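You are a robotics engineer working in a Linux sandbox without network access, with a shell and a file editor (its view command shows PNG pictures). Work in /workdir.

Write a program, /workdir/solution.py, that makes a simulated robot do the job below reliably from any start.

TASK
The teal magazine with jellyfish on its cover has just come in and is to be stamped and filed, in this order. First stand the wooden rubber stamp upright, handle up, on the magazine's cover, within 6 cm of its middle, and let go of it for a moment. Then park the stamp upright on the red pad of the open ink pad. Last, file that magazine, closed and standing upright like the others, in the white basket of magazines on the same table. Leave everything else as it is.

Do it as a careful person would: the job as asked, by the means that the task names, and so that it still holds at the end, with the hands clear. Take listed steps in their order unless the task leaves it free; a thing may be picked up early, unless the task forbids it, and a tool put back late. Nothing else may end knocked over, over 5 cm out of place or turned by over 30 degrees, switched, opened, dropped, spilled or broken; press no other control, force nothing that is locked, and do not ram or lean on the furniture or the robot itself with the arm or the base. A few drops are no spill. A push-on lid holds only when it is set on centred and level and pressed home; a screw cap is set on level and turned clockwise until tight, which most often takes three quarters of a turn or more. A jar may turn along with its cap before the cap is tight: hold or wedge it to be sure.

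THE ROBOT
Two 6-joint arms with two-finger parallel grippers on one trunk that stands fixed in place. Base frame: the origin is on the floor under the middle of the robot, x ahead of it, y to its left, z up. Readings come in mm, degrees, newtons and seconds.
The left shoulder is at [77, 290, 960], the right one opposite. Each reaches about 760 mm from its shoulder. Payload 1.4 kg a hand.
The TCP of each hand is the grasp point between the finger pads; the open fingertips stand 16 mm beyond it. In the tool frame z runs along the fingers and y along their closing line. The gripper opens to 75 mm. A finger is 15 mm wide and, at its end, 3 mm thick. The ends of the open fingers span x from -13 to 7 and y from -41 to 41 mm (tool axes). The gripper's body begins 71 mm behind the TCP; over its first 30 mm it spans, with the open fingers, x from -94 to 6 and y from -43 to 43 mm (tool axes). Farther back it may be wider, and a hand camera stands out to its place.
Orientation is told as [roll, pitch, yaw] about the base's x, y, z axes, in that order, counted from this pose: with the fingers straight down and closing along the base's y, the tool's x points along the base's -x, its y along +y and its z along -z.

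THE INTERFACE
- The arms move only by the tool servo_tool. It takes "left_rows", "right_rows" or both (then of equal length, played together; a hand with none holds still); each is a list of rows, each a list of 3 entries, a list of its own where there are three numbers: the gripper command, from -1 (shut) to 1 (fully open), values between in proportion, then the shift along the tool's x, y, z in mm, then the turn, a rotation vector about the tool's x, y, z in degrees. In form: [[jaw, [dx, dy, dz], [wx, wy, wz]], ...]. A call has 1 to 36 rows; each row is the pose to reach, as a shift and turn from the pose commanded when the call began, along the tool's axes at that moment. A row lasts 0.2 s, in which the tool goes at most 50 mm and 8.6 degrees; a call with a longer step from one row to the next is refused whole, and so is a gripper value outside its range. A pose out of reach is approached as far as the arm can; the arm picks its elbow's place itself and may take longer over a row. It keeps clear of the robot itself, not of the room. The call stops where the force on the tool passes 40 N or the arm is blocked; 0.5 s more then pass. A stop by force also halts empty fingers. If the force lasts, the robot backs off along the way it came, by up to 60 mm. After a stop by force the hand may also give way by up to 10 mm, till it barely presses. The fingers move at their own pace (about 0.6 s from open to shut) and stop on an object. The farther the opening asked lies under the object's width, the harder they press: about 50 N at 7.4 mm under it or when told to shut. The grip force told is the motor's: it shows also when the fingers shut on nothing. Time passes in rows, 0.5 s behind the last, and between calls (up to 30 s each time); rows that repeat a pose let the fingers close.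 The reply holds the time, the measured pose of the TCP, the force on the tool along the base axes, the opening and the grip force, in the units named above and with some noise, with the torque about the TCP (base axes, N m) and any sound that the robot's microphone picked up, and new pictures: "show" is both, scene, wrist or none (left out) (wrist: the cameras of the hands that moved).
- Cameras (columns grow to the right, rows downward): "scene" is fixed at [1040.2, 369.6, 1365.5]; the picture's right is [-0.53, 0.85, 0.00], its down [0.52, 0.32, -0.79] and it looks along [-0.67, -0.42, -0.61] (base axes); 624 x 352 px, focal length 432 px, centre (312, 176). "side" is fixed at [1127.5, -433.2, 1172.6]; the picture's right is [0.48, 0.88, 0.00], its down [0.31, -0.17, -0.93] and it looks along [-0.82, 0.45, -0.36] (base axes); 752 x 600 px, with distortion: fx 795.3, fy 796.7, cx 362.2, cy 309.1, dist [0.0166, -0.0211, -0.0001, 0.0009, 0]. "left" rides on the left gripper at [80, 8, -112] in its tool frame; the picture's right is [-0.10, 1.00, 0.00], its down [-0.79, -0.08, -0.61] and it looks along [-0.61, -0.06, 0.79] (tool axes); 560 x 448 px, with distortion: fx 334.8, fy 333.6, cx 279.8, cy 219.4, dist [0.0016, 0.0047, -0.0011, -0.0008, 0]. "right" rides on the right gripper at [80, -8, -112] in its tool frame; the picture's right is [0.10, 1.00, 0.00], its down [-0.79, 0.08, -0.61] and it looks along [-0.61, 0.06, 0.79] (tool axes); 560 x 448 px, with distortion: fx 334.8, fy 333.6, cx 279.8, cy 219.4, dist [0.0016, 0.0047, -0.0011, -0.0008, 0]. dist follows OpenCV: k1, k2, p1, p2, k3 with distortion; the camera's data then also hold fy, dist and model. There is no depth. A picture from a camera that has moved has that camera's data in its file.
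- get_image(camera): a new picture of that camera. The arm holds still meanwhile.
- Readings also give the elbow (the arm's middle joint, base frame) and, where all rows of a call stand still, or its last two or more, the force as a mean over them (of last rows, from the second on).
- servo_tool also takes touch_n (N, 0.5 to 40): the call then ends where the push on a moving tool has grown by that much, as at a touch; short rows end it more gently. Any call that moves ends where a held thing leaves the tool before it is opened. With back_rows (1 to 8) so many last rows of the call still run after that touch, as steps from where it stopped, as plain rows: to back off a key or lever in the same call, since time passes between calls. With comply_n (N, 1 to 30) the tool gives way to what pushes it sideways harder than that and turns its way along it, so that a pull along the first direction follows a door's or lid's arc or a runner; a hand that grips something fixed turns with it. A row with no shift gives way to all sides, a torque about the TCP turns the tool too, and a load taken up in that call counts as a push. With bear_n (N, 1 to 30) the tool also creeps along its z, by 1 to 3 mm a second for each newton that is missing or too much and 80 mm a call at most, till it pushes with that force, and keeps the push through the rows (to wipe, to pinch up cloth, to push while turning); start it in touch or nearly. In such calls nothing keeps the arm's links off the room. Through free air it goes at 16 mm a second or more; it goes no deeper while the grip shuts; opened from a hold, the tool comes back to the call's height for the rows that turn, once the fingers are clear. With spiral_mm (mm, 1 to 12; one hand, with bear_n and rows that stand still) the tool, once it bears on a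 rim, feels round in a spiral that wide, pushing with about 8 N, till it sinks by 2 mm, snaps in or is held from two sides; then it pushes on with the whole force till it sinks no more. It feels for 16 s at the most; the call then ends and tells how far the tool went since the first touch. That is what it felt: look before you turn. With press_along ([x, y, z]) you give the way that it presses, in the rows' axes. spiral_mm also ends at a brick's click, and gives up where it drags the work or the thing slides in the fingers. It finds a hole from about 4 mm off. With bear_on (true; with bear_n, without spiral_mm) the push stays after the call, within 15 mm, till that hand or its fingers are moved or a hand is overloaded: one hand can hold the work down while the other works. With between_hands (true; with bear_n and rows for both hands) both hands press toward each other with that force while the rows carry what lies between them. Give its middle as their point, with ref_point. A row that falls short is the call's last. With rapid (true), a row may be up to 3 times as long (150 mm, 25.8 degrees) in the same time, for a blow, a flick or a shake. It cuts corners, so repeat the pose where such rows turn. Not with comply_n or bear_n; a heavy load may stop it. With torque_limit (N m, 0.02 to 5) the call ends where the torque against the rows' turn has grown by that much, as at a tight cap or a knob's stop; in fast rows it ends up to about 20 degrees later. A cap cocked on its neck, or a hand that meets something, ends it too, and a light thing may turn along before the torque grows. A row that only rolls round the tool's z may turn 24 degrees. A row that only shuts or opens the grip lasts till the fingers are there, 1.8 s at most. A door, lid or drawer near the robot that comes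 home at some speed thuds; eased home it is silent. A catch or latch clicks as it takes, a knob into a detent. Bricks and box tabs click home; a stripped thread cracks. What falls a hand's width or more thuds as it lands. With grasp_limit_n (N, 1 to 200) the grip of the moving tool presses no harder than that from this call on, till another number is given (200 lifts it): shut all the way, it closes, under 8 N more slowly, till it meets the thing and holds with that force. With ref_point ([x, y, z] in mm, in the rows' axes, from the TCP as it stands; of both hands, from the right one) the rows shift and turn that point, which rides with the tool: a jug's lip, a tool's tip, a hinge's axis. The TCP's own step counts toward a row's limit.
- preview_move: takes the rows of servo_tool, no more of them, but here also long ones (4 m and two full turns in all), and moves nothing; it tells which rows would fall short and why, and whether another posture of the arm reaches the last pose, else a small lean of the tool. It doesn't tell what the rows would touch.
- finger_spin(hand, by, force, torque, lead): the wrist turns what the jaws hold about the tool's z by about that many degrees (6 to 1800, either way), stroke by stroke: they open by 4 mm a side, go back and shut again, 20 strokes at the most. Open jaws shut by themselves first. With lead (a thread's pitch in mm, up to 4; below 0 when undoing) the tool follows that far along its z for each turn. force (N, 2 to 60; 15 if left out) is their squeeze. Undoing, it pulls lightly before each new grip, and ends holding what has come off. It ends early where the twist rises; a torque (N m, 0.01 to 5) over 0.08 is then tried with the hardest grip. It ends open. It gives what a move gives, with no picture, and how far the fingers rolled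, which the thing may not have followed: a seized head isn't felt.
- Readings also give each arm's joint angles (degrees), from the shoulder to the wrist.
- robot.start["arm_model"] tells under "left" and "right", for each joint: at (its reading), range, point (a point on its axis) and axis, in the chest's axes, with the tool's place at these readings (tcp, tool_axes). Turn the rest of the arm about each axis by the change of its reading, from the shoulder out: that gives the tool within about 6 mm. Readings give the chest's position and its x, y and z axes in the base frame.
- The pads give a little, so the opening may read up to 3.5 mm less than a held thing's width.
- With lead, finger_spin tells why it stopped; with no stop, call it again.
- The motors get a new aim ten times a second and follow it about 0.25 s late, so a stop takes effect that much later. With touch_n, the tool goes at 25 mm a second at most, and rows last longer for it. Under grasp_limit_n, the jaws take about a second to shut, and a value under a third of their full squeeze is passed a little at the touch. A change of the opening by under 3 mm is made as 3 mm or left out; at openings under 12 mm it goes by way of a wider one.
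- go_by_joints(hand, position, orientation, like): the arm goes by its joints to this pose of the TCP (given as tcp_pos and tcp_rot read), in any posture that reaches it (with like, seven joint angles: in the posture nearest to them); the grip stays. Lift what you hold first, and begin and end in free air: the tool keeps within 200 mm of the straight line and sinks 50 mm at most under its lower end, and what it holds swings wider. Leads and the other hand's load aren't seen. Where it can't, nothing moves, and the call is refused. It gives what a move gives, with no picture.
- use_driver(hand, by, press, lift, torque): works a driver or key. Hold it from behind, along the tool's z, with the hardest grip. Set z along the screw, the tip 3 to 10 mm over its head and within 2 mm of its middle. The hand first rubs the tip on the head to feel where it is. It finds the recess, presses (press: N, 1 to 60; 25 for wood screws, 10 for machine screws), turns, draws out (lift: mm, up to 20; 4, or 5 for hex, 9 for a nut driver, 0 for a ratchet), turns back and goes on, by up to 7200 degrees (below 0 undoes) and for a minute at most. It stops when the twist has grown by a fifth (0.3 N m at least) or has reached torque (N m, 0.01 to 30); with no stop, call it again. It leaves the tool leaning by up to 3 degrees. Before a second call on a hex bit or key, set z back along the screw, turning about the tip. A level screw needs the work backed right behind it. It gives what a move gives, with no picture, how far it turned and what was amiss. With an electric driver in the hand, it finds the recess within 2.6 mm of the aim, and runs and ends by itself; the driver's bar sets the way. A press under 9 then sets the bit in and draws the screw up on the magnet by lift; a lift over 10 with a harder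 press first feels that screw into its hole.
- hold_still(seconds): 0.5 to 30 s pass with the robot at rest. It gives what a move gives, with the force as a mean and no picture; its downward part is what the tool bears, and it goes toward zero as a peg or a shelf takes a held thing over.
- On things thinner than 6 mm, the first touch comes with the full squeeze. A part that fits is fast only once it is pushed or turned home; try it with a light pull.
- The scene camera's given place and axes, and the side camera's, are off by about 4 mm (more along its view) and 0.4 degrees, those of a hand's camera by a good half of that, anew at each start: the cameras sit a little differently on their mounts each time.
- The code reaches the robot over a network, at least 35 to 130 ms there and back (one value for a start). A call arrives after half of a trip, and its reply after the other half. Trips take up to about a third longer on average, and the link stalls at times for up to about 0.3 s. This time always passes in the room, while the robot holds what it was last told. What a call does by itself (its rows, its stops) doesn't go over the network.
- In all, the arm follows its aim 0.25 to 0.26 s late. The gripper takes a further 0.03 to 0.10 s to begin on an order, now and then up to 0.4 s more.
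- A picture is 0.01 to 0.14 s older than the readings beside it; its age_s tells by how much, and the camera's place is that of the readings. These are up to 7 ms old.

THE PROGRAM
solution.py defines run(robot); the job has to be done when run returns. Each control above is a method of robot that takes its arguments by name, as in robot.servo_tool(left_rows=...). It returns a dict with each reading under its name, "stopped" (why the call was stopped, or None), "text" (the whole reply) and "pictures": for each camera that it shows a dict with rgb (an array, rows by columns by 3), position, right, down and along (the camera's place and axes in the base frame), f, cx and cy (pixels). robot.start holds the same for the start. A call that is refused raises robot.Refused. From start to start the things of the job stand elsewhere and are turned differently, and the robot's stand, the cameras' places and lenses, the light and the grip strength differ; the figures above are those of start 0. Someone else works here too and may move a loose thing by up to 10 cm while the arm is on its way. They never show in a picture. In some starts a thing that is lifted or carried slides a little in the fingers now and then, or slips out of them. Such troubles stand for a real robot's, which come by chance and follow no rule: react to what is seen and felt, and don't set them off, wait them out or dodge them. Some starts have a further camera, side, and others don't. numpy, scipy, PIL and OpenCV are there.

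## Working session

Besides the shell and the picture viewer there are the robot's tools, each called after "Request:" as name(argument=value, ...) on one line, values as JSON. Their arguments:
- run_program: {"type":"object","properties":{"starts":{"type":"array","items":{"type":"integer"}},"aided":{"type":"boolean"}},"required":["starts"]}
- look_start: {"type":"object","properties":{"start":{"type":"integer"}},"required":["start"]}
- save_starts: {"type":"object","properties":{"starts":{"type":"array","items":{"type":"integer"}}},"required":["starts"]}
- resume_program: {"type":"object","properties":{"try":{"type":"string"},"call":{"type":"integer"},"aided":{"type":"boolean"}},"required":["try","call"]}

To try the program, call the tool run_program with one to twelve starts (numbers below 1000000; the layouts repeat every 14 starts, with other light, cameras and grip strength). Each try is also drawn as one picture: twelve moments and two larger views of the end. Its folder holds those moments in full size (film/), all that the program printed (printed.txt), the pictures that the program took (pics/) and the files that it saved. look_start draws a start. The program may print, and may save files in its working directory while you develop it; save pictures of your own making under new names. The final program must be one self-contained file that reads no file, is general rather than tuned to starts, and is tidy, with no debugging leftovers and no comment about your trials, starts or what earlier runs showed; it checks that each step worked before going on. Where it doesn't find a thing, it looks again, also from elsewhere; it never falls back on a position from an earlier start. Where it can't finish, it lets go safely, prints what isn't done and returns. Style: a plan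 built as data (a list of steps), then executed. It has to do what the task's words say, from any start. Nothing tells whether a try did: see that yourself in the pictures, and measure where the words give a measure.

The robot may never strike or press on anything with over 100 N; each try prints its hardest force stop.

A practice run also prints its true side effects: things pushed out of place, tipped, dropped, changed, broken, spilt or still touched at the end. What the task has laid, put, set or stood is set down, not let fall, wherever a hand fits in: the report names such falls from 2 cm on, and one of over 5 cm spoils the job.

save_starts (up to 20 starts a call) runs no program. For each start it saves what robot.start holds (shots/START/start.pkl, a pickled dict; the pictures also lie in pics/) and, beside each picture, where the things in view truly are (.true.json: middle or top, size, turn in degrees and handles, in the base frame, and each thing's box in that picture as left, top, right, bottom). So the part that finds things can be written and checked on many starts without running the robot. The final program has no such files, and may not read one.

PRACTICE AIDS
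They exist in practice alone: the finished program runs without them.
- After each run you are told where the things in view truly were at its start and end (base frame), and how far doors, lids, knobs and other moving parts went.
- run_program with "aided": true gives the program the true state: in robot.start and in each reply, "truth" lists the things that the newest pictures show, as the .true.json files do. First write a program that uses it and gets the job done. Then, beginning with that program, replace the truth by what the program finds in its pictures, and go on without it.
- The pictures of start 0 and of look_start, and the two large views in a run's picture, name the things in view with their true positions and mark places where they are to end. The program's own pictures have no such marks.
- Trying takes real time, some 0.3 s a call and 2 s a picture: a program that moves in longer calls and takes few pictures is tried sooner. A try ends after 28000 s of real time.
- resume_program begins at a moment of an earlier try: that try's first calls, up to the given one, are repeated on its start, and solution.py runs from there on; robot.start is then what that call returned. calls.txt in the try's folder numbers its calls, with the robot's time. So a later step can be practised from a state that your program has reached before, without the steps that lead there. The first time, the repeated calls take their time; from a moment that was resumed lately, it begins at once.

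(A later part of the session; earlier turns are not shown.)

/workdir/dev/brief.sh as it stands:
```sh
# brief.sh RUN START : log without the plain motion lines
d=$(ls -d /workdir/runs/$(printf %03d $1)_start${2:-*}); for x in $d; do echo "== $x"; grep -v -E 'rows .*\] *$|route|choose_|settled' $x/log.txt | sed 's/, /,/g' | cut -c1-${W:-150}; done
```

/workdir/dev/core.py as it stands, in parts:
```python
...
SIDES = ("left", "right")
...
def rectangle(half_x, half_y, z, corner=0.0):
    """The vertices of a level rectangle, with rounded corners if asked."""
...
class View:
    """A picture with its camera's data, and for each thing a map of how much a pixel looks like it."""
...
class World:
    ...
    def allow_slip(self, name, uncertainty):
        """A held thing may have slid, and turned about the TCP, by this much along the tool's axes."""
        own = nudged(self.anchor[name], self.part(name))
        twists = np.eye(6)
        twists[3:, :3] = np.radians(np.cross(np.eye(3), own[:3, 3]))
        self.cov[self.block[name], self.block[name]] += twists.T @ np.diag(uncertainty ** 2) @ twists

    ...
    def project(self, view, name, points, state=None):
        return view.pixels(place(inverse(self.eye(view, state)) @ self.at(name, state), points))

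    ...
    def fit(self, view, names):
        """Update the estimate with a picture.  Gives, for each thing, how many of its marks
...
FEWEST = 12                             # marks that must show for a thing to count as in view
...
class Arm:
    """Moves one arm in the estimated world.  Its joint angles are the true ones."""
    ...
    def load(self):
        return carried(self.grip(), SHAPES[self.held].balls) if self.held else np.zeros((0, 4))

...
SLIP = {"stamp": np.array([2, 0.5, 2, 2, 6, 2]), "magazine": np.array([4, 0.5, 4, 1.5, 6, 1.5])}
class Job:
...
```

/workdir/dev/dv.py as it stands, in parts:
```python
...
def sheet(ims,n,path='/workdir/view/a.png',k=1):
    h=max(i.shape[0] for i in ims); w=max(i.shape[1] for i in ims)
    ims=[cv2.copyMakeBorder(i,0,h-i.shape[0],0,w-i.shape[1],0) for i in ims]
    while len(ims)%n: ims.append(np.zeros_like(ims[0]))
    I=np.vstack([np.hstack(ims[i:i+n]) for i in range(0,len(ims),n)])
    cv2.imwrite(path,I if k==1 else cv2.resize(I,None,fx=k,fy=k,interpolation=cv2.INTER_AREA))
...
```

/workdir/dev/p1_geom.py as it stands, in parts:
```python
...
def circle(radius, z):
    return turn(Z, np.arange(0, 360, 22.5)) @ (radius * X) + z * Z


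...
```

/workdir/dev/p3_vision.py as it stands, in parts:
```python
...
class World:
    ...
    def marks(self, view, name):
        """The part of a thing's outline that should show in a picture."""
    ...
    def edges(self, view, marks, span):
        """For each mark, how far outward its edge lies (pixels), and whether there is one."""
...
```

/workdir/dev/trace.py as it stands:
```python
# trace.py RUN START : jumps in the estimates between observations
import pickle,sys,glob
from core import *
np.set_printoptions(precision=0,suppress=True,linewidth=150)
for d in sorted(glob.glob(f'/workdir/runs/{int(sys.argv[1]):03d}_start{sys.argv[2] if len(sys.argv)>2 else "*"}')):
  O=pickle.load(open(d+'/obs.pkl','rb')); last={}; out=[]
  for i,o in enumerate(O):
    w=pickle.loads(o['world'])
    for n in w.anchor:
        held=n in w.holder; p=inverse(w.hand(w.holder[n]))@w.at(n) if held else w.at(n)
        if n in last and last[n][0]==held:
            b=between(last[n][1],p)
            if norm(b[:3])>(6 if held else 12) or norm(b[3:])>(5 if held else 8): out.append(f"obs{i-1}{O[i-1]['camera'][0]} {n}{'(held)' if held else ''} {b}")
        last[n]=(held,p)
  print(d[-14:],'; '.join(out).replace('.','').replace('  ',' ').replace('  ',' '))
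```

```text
truly, at the start (base frame, mm): rubber stamp middle [495.0, 137.0, 759.0], turned -162.0 degrees; magazine middle [610.0, -10.0, 819.0], turned 0.0 degrees; ink pad top [537.0, -176.0, 734.0], turned 99.0 degrees; front half of issue thirteen middle [532.0, 301.0, 857.0], turned to -0.0 degrees (shut 0.0, open 178.0); magazine middle [532.0, 304.0, 856.0], turned 0.0 degrees; front half of issue eleven middle [529.0, 324.0, 859.0], turned to -0.0 degrees (shut 0.0, open 178.0); front half of issue twelve middle [537.0, 313.0, 858.0], turned to -0.0 degrees (shut 0.0, open 178.0); magazine middle [529.0, 326.0, 858.0], turned 0.0 degrees; magazine middle [537.0, 315.0, 857.0], turned 0.0 degrees; front half of issue ten middle [533.0, 335.0, 860.0], turned to -0.0 degrees (shut 0.0, open 178.0); front half of issue eight middle [527.0, 345.0, 862.0], turned to -0.0 degrees (shut 0.0, open 178.0); magazine middle [533.0, 337.0, 859.0], turned 0.0 degrees; magazine middle [527.0, 348.0, 862.0], turned 0.0 degrees; front half of issue nine middle [532.0, 339.0, 855.0], turned to -0.0 degrees (shut 0.0, open 178.0); front half of issue six middle [526.0, 355.0, 865.0], turned to -0.0 degrees (shut 0.0, open 178.0); magazine middle [532.0, 342.0, 855.0], turned 0.0 degrees
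truly, at the end (base frame, mm): rubber stamp middle [536.0, -176.0, 773.0], turned -81.0 degrees; magazine middle [534.0, 295.0, 855.0], turned 0.0 degrees; ink pad top [537.0, -176.0, 734.0], turned 99.0 degrees; front half of issue six middle [526.0, 356.0, 865.0], turned to -0.0 degrees (shut 0.0, open 178.0); magazine middle [526.0, 358.0, 864.0], turned 0.0 degrees; magazine middle [527.0, 348.0, 862.0], turned 0.0 degrees; front half of issue eight middle [527.0, 345.0, 862.0], turned to -0.0 degrees (shut 0.0, open 178.0); front half of issue four middle [530.0, 365.0, 861.0], turned to -0.0 degrees (shut 0.0, open 178.0); magazine middle [531.0, 352.0, 857.0], turned 0.0 degrees; front half of issue two middle [541.0, 375.0, 864.0], turned to -0.0 degrees (shut 0.0, open 178.0); magazine middle [541.0, 378.0, 863.0], turned 0.0 degrees; magazine middle [529.0, 326.0, 858.0], turned 0.0 degrees; front half of issue eleven middle [529.0, 324.0, 859.0], turned to -0.0 degrees (shut 0.0, open 178.0); magazine middle [533.0, 337.0, 859.0], turned 0.0 degrees; front half of issue ten middle [533.0, 335.0, 860.0], turned to -0.0 degrees (shut 0.0, open 178.0); magazine middle [532.0, 342.0, 855.0], turned 0.0 degrees
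truly, parts that move: front half of issue thirteen turns from 0 (shut) to 178 (open) degrees: -0 at the start, -0 to -0 on the way, -0 at the end; front half of issue eleven turns from 0 (shut) to 178 (open) degrees: -0 at the start, -0 to -0 on the way, -0 at the end; front half of issue twelve turns from 0 (shut) to 178 (open) degrees: -0 at the start, -0 to -0 on the way, -0 at the end; front half of issue ten turns from 0 (shut) to 178 (open) degrees: -0 at the start, -0 to -0 on the way, -0 at the end; front half of issue eight turns from 0 (shut) to 178 (open) degrees: -0 at the start, -0 to -0 on the way, -0 at the end; front half of issue nine turns from 0 (shut) to 178 (open) degrees: -0 at the start, -0 to -0 on the way, -0 at the end; front half of issue six turns from 0 (shut) to 178 (open) degrees: -0 at the start, -0 to -0 on the way, -0 at the end; front half of issue four turns from 0 (shut) to 178 (open) degrees: -0 at the start, -0 to -0 on the way, -0 at the end

start 20: the program ran to its end; ended at 241 s after 88 calls; force stops 0; side effects: none; picture: runs/008_start20/film.png
truly, at the start (base frame, mm): rubber stamp middle [335.0, -40.0, 759.0], turned -83.0 degrees; magazine middle [560.0, -110.0, 819.0], turned 0.0 degrees; ink pad top [394.0, -468.0, 734.0], turned -54.0 degrees; front half of issue thirteen middle [482.0, 201.0, 857.0], turned to -0.0 degrees (shut 0.0, open 178.0); magazine middle [482.0, 204.0, 856.0], turned 0.0 degrees; front half of issue eleven middle [479.0, 224.0, 859.0], turned to -0.0 degrees (shut 0.0, open 178.0); front half of issue twelve middle [487.0, 213.0, 858.0], turned to -0.0 degrees (shut 0.0, open 178.0); magazine middle [479.0, 226.0, 858.0], turned 0.0 degrees; magazine middle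 [487.0, 215.0, 857.0], turned 0.0 degrees; front half of issue ten middle [483.0, 235.0, 860.0], turned to -0.0 degrees (shut 0.0, open 178.0); front half of issue eight middle [477.0, 245.0, 862.0], turned to -0.0 degrees (shut 0.0, open 178.0); magazine middle [483.0, 237.0, 859.0], turned 0.0 degrees; magazine middle [477.0, 248.0, 862.0], turned 0.0 degrees; front half of issue nine middle [482.0, 239.0, 855.0], turned to -0.0 degrees (shut 0.0, open 178.0); front half of issue six middle [476.0, 255.0, 865.0], turned to -0.0 degrees (shut 0.0, open 178.0); magazine middle [482.0, 242.0, 855.0], turned 0.0 degrees
truly, at the end (base frame, mm): rubber stamp middle [394.0, -466.0, 773.0], turned 130.0 degrees; magazine middle [481.0, 195.0, 855.0], turned 0.0 degrees; ink pad top [394.0, -468.0, 734.0], turned -54.0 degrees; magazine middle [481.0, 282.0, 858.0], turned 0.0 degrees; front half of issue one middle [481.0, 280.0, 858.0], turned to -0.0 degrees (shut 0.0, open 178.0); magazine middle [476.0, 258.0, 864.0], turned 0.0 degrees; front half of issue six middle [476.0, 256.0, 865.0], turned to -0.0 degrees (shut 0.0, open 178.0); magazine middle [491.0, 278.0, 863.0], turned 0.0 degrees; magazine middle [480.0, 268.0, 860.0], turned 0.0 degrees; front half of issue two middle [491.0, 275.0, 864.0], turned to -0.0 degrees (shut 0.0, open 178.0); front half of issue four middle [480.0, 265.0, 861.0], turned to -0.0 degrees (shut 0.0, open 178.0); magazine middle [481.0, 272.0, 856.0], turned 0.0 degrees; front half of issue three middle [481.0, 269.0, 856.0], turned to -0.0 degrees (shut 0.0, open 178.0); magazine middle [477.0, 248.0, 862.0], turned 0.0 degrees; front half of issue eight middle [477.0, 245.0, 862.0], turned to -0.0 degrees (shut 0.0, open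 178.0); magazine middle [479.0, 262.0, 853.0], turned 0.0 degrees
truly, parts that move: front half of issue thirteen turns from 0 (shut) to 178 (open) degrees: -0 at the start, -0 to -0 on the way, -0 at the end; front half of issue eleven turns from 0 (shut) to 178 (open) degrees: -0 at the start, -0 to -0 on the way, -0 at the end; front half of issue twelve turns from 0 (shut) to 178 (open) degrees: -0 at the start, -0 to -0 on the way, -0 at the end; front half of issue ten turns from 0 (shut) to 178 (open) degrees: -0 at the start, -0 to -0 on the way, -0 at the end; front half of issue eight turns from 0 (shut) to 178 (open) degrees: -0 at the start, -0 to -0 on the way, -0 at the end; front half of issue nine turns from 0 (shut) to 178 (open) degrees: -0 at the start, -0 to -0 on the way, -0 at the end; front half of issue six turns from 0 (shut) to 178 (open) degrees: -0 at the start, -0 to -0 on the way, -0 at the end; front half of issue one turns from 0 (shut) to 178 (open) degrees: -0 at the start, -0 to -0 on the way, -0 at the end

start 21: the program ran to its end; ended at 238 s after 87 calls; force stops 0; side effects: none; picture: runs/008_start21/film.png
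truly, at the start (base frame, mm): rubber stamp middle [431.0, 91.0, 759.0], turned 77.0 degrees; magazine middle [560.0, -60.0, 819.0], turned 0.0 degrees; ink pad top [524.0, -269.0, 734.0], turned 91.0 degrees; front half of issue thirteen middle [482.0, 251.0, 857.0], turned to -0.0 degrees (shut 0.0, open 178.0); magazine middle [482.0, 254.0, 856.0], turned 0.0 degrees; front half of issue eleven middle [479.0, 274.0, 859.0], turned to -0.0 degrees (shut 0.0, open 178.0); front half of issue twelve middle [487.0, 263.0, 858.0], turned to -0.0 degrees (shut 0.0, open 178.0); magazine middle [479.0, 276.0, 858.0], turned 0.0 degrees; magazine middle [487.0, 265.0, 857.0], turned 0.0 degrees; front half of issue ten middle [483.0, 285.0, 860.0], turned to -0.0 degrees (shut 0.0, open 178.0); front half of issue eight middle [477.0, 295.0, 862.0], turned to -0.0 degrees (shut 0.0, open 178.0); magazine middle [483.0, 287.0, 859.0], turned 0.0 degrees; magazine middle [477.0, 298.0, 862.0], turned 0.0 degrees; front half of issue nine middle [482.0, 289.0, 855.0], turned to -0.0 degrees (shut 0.0, open 178.0); front half of issue six middle [476.0, 305.0, 865.0], turned to -0.0 degrees (shut 0.0, open 178.0); magazine middle [482.0, 292.0, 855.0], turned 0.0 degrees
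truly, at the end (base frame, mm): rubber stamp middle [522.0, -271.0, 773.0], turned 91.0 degrees; magazine middle [483.0, 243.0, 854.0], turned 0.0 degrees; ink pad top [524.0, -269.0, 734.0], turned 91.0 degrees; magazine middle [476.0, 308.0, 864.0], turned 0.0 degrees; front half of issue six middle [476.0, 306.0, 865.0], turned to -0.0 degrees (shut 0.0, open 178.0); front half of issue one middle [481.0, 330.0, 858.0], turned to -0.0 degrees (shut 0.0, open 178.0); magazine middle [480.0, 318.0, 860.0], turned 0.0 degrees; front half of issue four middle [480.0, 315.0, 861.0], turned to -0.0 degrees (shut 0.0, open 178.0); magazine middle [491.0, 328.0, 863.0], turned 0.0 degrees; front half of issue two middle [491.0, 326.0, 864.0], turned to -0.0 degrees (shut 0.0, open 178.0); magazine middle [477.0, 298.0, 862.0], turned 0.0 degrees; magazine middle [481.0, 322.0, 856.0], turned 0.0 degrees; front half of issue eight middle [477.0, 295.0, 862.0], turned to -0.0 degrees (shut 0.0, open 178.0); front half of issue three middle [481.0, 319.0, 856.0], turned to -0.0 degrees (shut 0.0, open 178.0); magazine middle [479.0, 312.0, 853.0], turned 0.0 degrees; front half of issue five middle [479.0, 309.0, 854.0], turned to -0.0 degrees (shut 0.0, open 178.0)
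truly, parts that move: front half of issue thirteen turns from 0 (shut) to 178 (open) degrees: -0 at the start, -0 to -0 on the way, -0 at the end; front half of issue eleven turns from 0 (shut) to 178 (open) degrees: -0 at the start, -0 to -0 on the way, -0 at the end; front half of issue twelve turns from 0 (shut) to 178 (open) degrees: -0 at the start, -0 to -0 on the way, -0 at the end; front half of issue ten turns from 0 (shut) to 178 (open) degrees: -0 at the start, -0 to -0 on the way, -0 at the end; front half of issue eight turns from 0 (shut) to 178 (open) degrees: -0 at the start, -0 to -0 on the way, -0 at the end; front half of issue nine turns from 0 (shut) to 178 (open) degrees: -0 at the start, -0 to -0 on the way, -0 at the end; front half of issue six turns from 0 (shut) to 178 (open) degrees: -0 at the start, -0 to -0 on the way, -0 at the end; front half of issue one turns from 0 (shut) to 178 (open) degrees: -0 at the start, -0 to -0 on the way, -0 at the end
```

```bash
cd /workdir/dev; export OPENBLAS_NUM_THREADS=1; python3 trace.py 8; sh brief.sh 8 10 | sed -n '/take_magazine/,$p' | head -9;  sh brief.sh 8 17 | sed -n '/take_magazine/,$p' | head -7; grep -h -i -E 'rows .*\] *[a-zA-Z]' ../runs/00[78]_*/log.txt | cut -c1-200 | head
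```

```text
ns/008_start10 
ns/008_start11 
ns/008_start12 obs24r magazine(held) [-9 2 -1 -2 -1 -0]
ns/008_start13 obs23s magazine(held) [ 1 3 6 -1 -1 0]; obs24r magazine(held) [-4 -3 4 1 -1 -1]; obs27s magazine(held) [ 3 4 -5 -0 2 2]; obs28r magazine(held) [-2 -2 6 0 -2 -1]
ns/008_start14 obs24r magazine(held) [-6 -3 4 1 -1 -0]
ns/008_start15 
ns/008_start16 
ns/008_start17 obs1r stamp [ 1 -1 0 -0 -0 11]; obs16r stamp(held) [-17 1 10 -2 -19 1]
ns/008_start18 obs24r magazine(held) [-9 1 0 -0 -1 0]
ns/008_start19 obs23s magazine(held) [ 0 3 6 -1 -1 1]
ns/008_start20 obs1r stamp [ 3 -0 0 -0 0 -18]; obs27s magazine(held) [-0 5 -5 -0 2 2]
ns/008_start21 obs27s magazine(held) [ 2 2 -6 0 2 1]; obs28r magazine(held) [-1 -1 7 -0 -2 -1]
[ 49 136.9] take_magazine
[ 52 146.1] OBS19 left mag+140/0.86[10,-1,-1] bas+37/0.81 tra+35/0.89
[ 54 150.7] OBS20 left mag+189/0.93[11,-1,-1] bas+17/0.71 tra+17/0.76 pad+47/0.91[9,-1,-1] sta+99/0.93[10,-1,-1]
[ 54 150.7]    -> ([-72.5,107.5,-5.0],[9.5,0.0,-3.1],[-3.1,0.0,-9.5]) ([-72.5,107.5,0.0],[10.0,0.0,0.0],[0.0,0.0,-10.0]) 18.0 1s
[ 58 164.8] OBS21 scene mag-189/0.57 bas+50/0.86 tra+43/0.67 pad+48/1.00[9,-1,-1] sta+97/0.66[10,-1,0]
[ 58 164.8] TROUBLE the magazine is not where it was
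[ 58 164.8] PRINT Trying again to file the magazine in the white basket: the magazine is not where it was.
[ 58 164.8] recover
[ 61 170.4] OBS22 right mag+77/0.68[11,-1,-2] sta-8/1.00
[ 52 132.6] take_magazine
[ 55 144.4] OBS19 left mag+14/1.00[6,1,0] bas+37/0.57
[ 57 150.2] OBS20 left mag+187/0.91[6,1,0] bas+20/0.65 tra+19/0.79 pad+29/1.00[6,-1,0] sta+77/0.97[6,-1,1]
[ 57 150.2]    -> ([-72.5,107.5,0.0],[9.5,0.0,-3.1],[-3.1,0.0,-9.5]) ([-72.5,107.5,0.0],[10.0,0.0,0.0],[0.0,0.0,-10.0]) 18.0 1s
[ 61 164.8] OBS21 scene mag+189/0.63[6,0,0] bas+50/0.86 tra+42/0.74 pad+57/1.00[6,-1,0] sta+84/0.98[5,-1,1]
[ 65 170.6] OBS22 scene mag-189/0.63 bas+50/0.86 tra+42/0.67 pad+57/1.00[6,-1,0] sta+84/0.95[5,-1,1]
[ 65 170.6] TROUBLE the magazine is not where it was
[  1  10.7]   l 20 rows [304.7, 388.7, 1088.5] w 75.0 g 0.1 F [2.8, 0.4, 2.2] 
[  2  13.7]   r 11 rows [312.8, -387.0, 849.4] w 75.0 g 0.0 F [3.5, 1.0, -0.4] 
[  4  19.0]   r 19 rows [295.6, 8.0, 879.8] w 75.0 g 0.1 F [-2.0, -2.5, -1.2] 
[  6  27.1]   r 16 rows [321.1, 53.2, 832.2] w 75.0 g 0.1 F [-1.2, -3.6, 0.3] 
[  7  28.7]   r 4 rows [320.9, 53.1, 832.2] w 46.0 g 0.0 F [-1.3, -3.5, 0.1] 
[  9  32.0]   r 8 rows [319.7, 47.7, 812.1] w 46.0 g 0.1 F [-0.4, 1.1, 1.8] 
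[ 10  33.4]   r 4 rows [319.3, 44.0, 808.6] w 46.0 g 0.1 F [-2.4, -1.8, 1.0] 
[ 12  36.1]   r 7 rows [326.9, 39.4, 788.1] w 46.0 g 0.0 F [-1.0, -0.2, 1.9] 
[ 14  39.4]   r 7 rows [327.0, 39.1, 787.1] w 30.1 g 28.3 F [-0.7, 1.1, 1.7] 
[ 15  42.4]   r 12 rows [325.8, 35.7, 814.5] w 30.1 g 29.5 F [0.0, -0.2, -2.5] 
```

```bash
cd /workdir/dev; cat > crop.py <<'E'
# crop.py RUN:START:OBS:x0:y0:x1:y1 ... -> raw + overlay crops
import sys,pickle
from dv import *
ims=[]
for a in sys.argv[1:]:
    r,s,o,*box=a.split(':'); x0,y0,x1,y1=map(int,box); d=f'/workdir/runs/{int(r):03d}_start{s}'
    raw=cv2.imdecode(pickle.load(open(d+'/obs.pkl','rb'))[int(o)]['pic']['rgb'],1)[...,::-1]
    for I in (raw,cv2.imread(f'{d}/obs{int(o):02d}.jpg')):
        k=400/max(x1-x0,y1-y0); c=I[y0:y1,x0:x1].astype(float); c=np.clip(c*min(2.5,200/np.percentile(raw[y0:y1,x0:x1],97)),0,255).astype(np.uint8)
        ims.append(cv2.resize(c,None,fx=k,fy=k,interpolation=cv2.INTER_CUBIC))
sheet(ims,2)
E
python3 - <<'E'
import pickle
from core import *
for s,o in ((10,21),(17,22)):
    O=pickle.load(open(f'../runs/008_start{s}/obs.pkl','rb'))[o]; w=pickle.loads(O['world']); p=dict(O['pic']); p['rgb']=cv2.imdecode(p['rgb'],1)
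    v=View('scene',p,w.casts); print(w.project(v,'magazine',rectangle(102,137,0)).round())
E
```

```text
[[400. 271.]
 [354. 189.]
 [225. 226.]
 [253. 321.]]
[[408. 274.]
 [365. 190.]
 [237. 222.]
 [259. 319.]]
```

```bash
cd /workdir/dev; python3 crop.py 8:10:21:205:175:425:335 8:17:22:205:175:425:335
```

```text
(no output)
```

View /workdir/view/a.png

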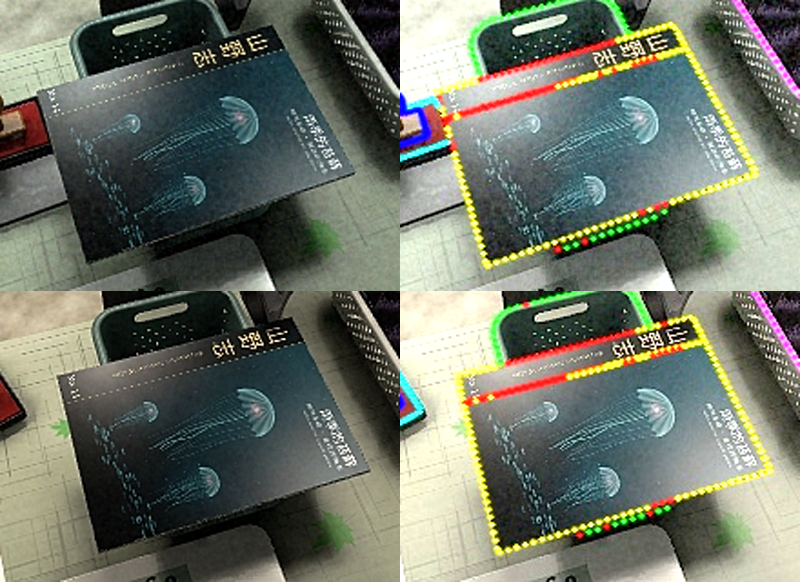

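```bash
cd /workdir/dev; sed -n '/OBS15/,/OBS18/p' ../runs/007_start7/log.txt | sed 's/, /,/g' | cut -c1-140;  sed -n '/OBS15/,/OBS18/p' ../runs/008_start17/log.txt | sed 's/, /,/g'| cut -c1-140; grep -h -E 'rows .*F \[[^]]*\] *[a-zA-Z]' ../runs/00[5678]_*/log.txt | cut -c1-200 | head
```

```text
[ 38  96.7] OBS15 right mag+55/1.00[-1,0,-1] pad-4/1.00 sta+95/0.94[-1,0,-2]tilt1/1
[ 38  96.7] set_stamp pad
[ 38  96.7]   route right room 33 1s
[ 39 104.6]   r 25 rows [554.7,-160.0,1018.9] w 26.1 g 29.6 F [0.4,1.5,1.4] 
[ 40 110.3]   r 25 rows [524.3,-270.6,836.5] w 25.8 g 28.8 F [0.3,-0.5,0.1] 
[ 41 110.3] OBS16 right mag+53/0.96[-1,0,-1] tra+21/0.95 pad+21/0.90[-4,-1,0] sta+98/0.72[-2,-1,4]tilt19/12
[ 42 116.7]   r 23 rows [522.4,-272.2,818.8] w 25.8 g 28.6 F [3.5,0.8,-1.8] 
[ 43 118.1]   r 4 rows [524.4,-271.4,822.8] w 25.8 g 28.9 F [2.8,-0.5,-1.1] 
[ 43 118.1]   settled [0.1,0.1,-0.4,0.4,-0.0,0.3]
[ 44 118.1] OBS17 right tra+23/0.65 pad+19/1.00[-3,-1,-1] sta+97/0.84[-2,0,0]tilt5/7
[ 45 121.6]   r 9 rows [526.5,-271.7,817.2] w 25.8 g 29.4 F [-4.9,-0.6,0.5] 
[ 46 123.2]   r 5 rows [526.6,-271.4,814.9] w 25.8 g 29.1 F [-3.5,-0.2,1.3] 
[ 46 123.2]   settled [1.3,0.5,2.3,0.1,0.0,-0.2]
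[ 47 125.7]   r 8 rows [527.9,-271.4,815.4] w 54.0 g 0.1 F [-0.9,0.1,0.9] 
[ 48 129.1]   r 14 rows [499.6,-286.5,851.5] w 54.0 g 0.1 F [2.6,1.1,-0.8] 
[ 49 130.8]   r 4 rows [498.2,-286.4,850.5] w 75.0 g 0.1 F [3.6,0.9,-0.6] 
[ 50 130.8] OBS18 right mag+25/0.64[-2,1,-1] tra+24/0.75 pad+30/1.00[-4,-1,-1] sta+104/0.97[-2,0,-1]
[ 40  98.9] OBS15 right mag+58/1.00[6,2,0] sta+83/0.63[6,3,-3]tilt2/0
[ 40  98.9] set_stamp pad
[ 40  98.9]   route right room 30 2s
[ 41 106.4]   r 21 rows [400.0,-247.4,880.1] w 30.1 g 26.9 F [4.7,0.1,-1.0] 
[ 42 111.2]   r 21 rows [388.0,-292.6,828.6] w 30.1 g 27.1 F [4.2,-0.1,-0.7] 
[ 43 111.2] OBS16 right mag-23/0.26 tra+35/0.80 pad+30/1.00[5,0,0] sta+69/0.57[1,-1,1]tilt19/26
[ 44 118.2]   r 23 rows [387.2,-296.6,809.7] w 30.1 g 26.9 F [-3.7,-0.2,0.0] 
[ 44 118.2]   settled [-0.3,-0.6,-0.4,0.5,-0.6,-0.0]
[ 45 118.2] OBS17 right tra+33/0.79 pad+47/1.00[5,0,0] sta+62/0.92[5,0,2]tilt9/9
[ 46 122.1]   r 11 rows [389.4,-295.5,804.1] w 30.1 g 27.3 F [-3.7,0.4,3.3] 
[ 47 123.7]   r 5 rows [389.9,-295.7,803.6] w 30.1 g 27.4 F [2.2,0.6,7.1] 
[ 48 125.1]   r 4 rows [389.8,-295.9,803.5] w 30.1 g 27.3 F [1.9,0.2,8.7] 
[ 48 125.1]   settled [2.4,0.1,4.6,-0.1,-0.2,0.1]
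[ 49 127.5]   r 8 rows [383.7,-296.8,790.2] w 54.0 g 0.0 F [0.0,0.3,0.6] 
[ 50 131.0]   r 15 rows [386.5,-296.7,836.5] w 54.0 g 0.0 F [0.8,-0.3,-1.7] 
[ 51 132.6]   r 4 rows [387.2,-296.7,838.2] w 75.1 g 0.1 F [2.2,1.2,-0.6] 
[ 52 132.6] OBS18 right tra+13/0.85 pad+51/1.00[6,0,0] sta+75/0.81[5,0,0]
```

```bash
cd /workdir/dev
cat > rec.py <<'E'
import pickle,glob,sys
import core
from core import *
from multiprocessing import Pool
np.set_printoptions(precision=2,suppress=True,linewidth=170)
def runs(*nums): return sorted(d for n in nums for d in glob.glob(f'/workdir/runs/{n:03d}_*'))
def obs(d): return pickle.load(open(d+'/obs.pkl','rb'))
def unpack(o):
    w=pickle.loads(o['world']); p=dict(o['pic']); p['rgb']=cv2.imdecode(p['rgb'],1)
    return w,View(o['camera'],p,w.casts),p['rgb']
def job(w):
    j=Job.__new__(Job); j.world=w; j.robot=None; j.arms={s:Arm(None,w,s) for s in SIDES}; return j
def pmap(f,xs):
    with Pool(2) as p: return [y for ys in p.map(f,xs,1) for y in ys]
E
cat > t25.py <<'E'
# shares of correctly placed outlines
from rec import *
def one(d):
    O=obs(d); out=[]
    for i,o in enumerate(O[:-1]):
        w,v,_=unpack(o); w2=pickle.loads(O[i+1]['world'])
        if i<3 or (d.endswith('007_start4') and 4<i<26) or (d.endswith('007_start7') and i>29): continue
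        for n in w.holder: w.allow_slip(n,SLIP[n])
        sh=w.fit(v,list(w.anchor))
        out+=[(n+('*' if n in w.holder else ''),'scene' if v.camera=='scene' else 'wrist',c,s,d[-11:].replace('_start',':').lstrip('/0')+f':{i}') for n,(c,s) in sh.items() if c>=FEWEST]
    return out
R=pmap(one,runs(*map(int,sys.argv[1:]))); pickle.dump(R,open('/tmp/sh.pkl','wb'))
for k in sorted({r[:2] for r in R}):
    x=sorted([r for r in R if r[:2]==k],key=lambda r:r[3]); s=np.array([r[3] for r in x])
    print(k,len(x),np.percentile(s,[2,10,50]),' '.join(f'{r[4]}={r[2]}/{r[3]:.2f}' for r in x[:4]))
E
export OPENBLAS_NUM_THREADS=1; time python3 t25.py 7 8
```

```text
('basket', 'scene') 110 [0.76 0.82 0.86] 8:19:23=23/0.65 8:15:23=27/0.70 7:6:23=49/0.76 7:7:23=37/0.76
('basket', 'wrist') 126 [0.29 0.68 0.92] 8:18:8=14/0.14 8:18:6=12/0.17 8:10:6=15/0.27 8:18:5=22/0.32
('magazine', 'scene') 43 [0.54 0.56 0.66] 8:10:33=189/0.53 8:10:26=189/0.54 8:10:28=189/0.55 8:10:21=189/0.56
('magazine', 'wrist') 224 [0.64 0.77 0.96] 8:17:16=23/0.26 8:15:5=38/0.53 7:8:3=22/0.59 8:13:3=13/0.62
('magazine*', 'scene') 67 [0.62 0.66 0.78] 7:4:28=137/0.58 8:11:27=172/0.62 8:18:27=171/0.63 8:16:27=173/0.64
('magazine*', 'wrist') 50 [0.84 0.88 0.96] 7:2:24=174/0.80 8:17:39=123/0.85 7:2:26=174/0.87 7:4:27=174/0.87
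('pad', 'scene') 110 [0.98 0.98 1.  ] 8:18:21=59/0.97 8:18:25=59/0.97 8:10:21=48/0.98 7:2:22=52/0.98
('pad', 'wrist') 102 [0.9  0.95 1.  ] 7:9:16=22/0.77 8:12:18=39/0.90 8:16:17=31/0.90 8:10:20=47/0.91
('stamp', 'scene') 110 [0.61 0.64 0.84] 8:20:27=93/0.60 8:21:27=84/0.61 8:10:33=97/0.61 8:10:21=97/0.62
('stamp', 'wrist') 171 [0.66 0.75 0.9 ] 8:11:20=43/0.60 7:6:4=88/0.65 8:17:4=89/0.65 8:16:14=96/0.66
('stamp*', 'wrist') 102 [0.7  0.74 0.89] 8:17:16=70/0.57 8:17:15=83/0.67 8:20:15=81/0.70 8:17:9=83/0.71
('tray', 'scene') 110 [0.5  0.64 0.82] 7:8:21=50/0.40 7:2:23=23/0.43 7:8:23=26/0.50 8:11:23=38/0.53
('tray', 'wrist') 198 [0.28 0.57 0.82] 7:9:8=32/0.25 8:16:8=12/0.25 7:9:7=26/0.27 8:13:7=26/0.27
real	3m9.496s
user	5m49.959s
sys	0m1.533s
```

```bash
cd /workdir/dev; cat > peek.py <<'E'
# peek.py NAME RUN:START:OBS ... -> crop, first map, overlay after a fit
from rec import *
import dv
name=sys.argv[1]; ims=[]; S=200
for a in sys.argv[2:]:
    r,s,i=a.split(':'); w,v,rgb=unpack(obs(f'/workdir/runs/{int(r):03d}_start{s}')[int(i)])
    for n in w.holder: w.allow_slip(n,SLIP[n])
    print(a,w.fit(v,list(w.anchor))[name])
    m=w.marks(v,name); px=w.project(v,name,m.points); off,f=w.edges(v,m,3); ok=f&(abs(off)<2.2*np.hypot(.5,.5*m.scale)+.7)
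    c=(px.min(0)+px.max(0))/2; h=(px.max(0)-px.min(0)).max()*.6+4; k=S/(2*h); M=np.array([[k,0,S/2-k*c[0]],[0,k,S/2-k*c[1]]])
    I=cv2.warpAffine(rgb[...,::-1].copy(),M,(S,S),flags=cv2.INTER_CUBIC).astype(float); I=np.clip(I*min(3,220/np.percentile(I,97)),0,255).astype(np.uint8)
    mp=v.maps[name][0]; J=cv2.cvtColor(np.clip(cv2.warpAffine(mp.astype(np.float32),M,(S,S))*255,0,255).astype(np.uint8),cv2.COLOR_GRAY2BGR)
    for p,o in zip(px@M[:,:2].T+M[:,2],ok): cv2.circle(J,tuple(p.round().astype(int)),1,(0,220,0) if o else (0,0,255),-1)
    ims+=[I,J]
dv.sheet(ims,6)
E
export OPENBLAS_NUM_THREADS=1; python3 peek.py stamp 8:20:27 8:10:21 8:21:27 8:17:16 8:17:15 7:6:4 8:16:14 8:20:15 8:11:20
```

```text
8:20:27 (93, np.float64(0.6021505376344086))
8:10:21 (97, np.float64(0.6185567010309279))
8:21:27 (84, np.float64(0.6071428571428571))
8:17:16 (70, np.float64(0.5714285714285714))
8:17:15 (83, np.float64(0.6746987951807228))
7:6:4 (88, np.float64(0.6477272727272727))
8:16:14 (96, np.float64(0.65625))
8:20:15 (81, np.float64(0.7037037037037037))
8:11:20 (43, np.float64(0.6046511627906976))
```

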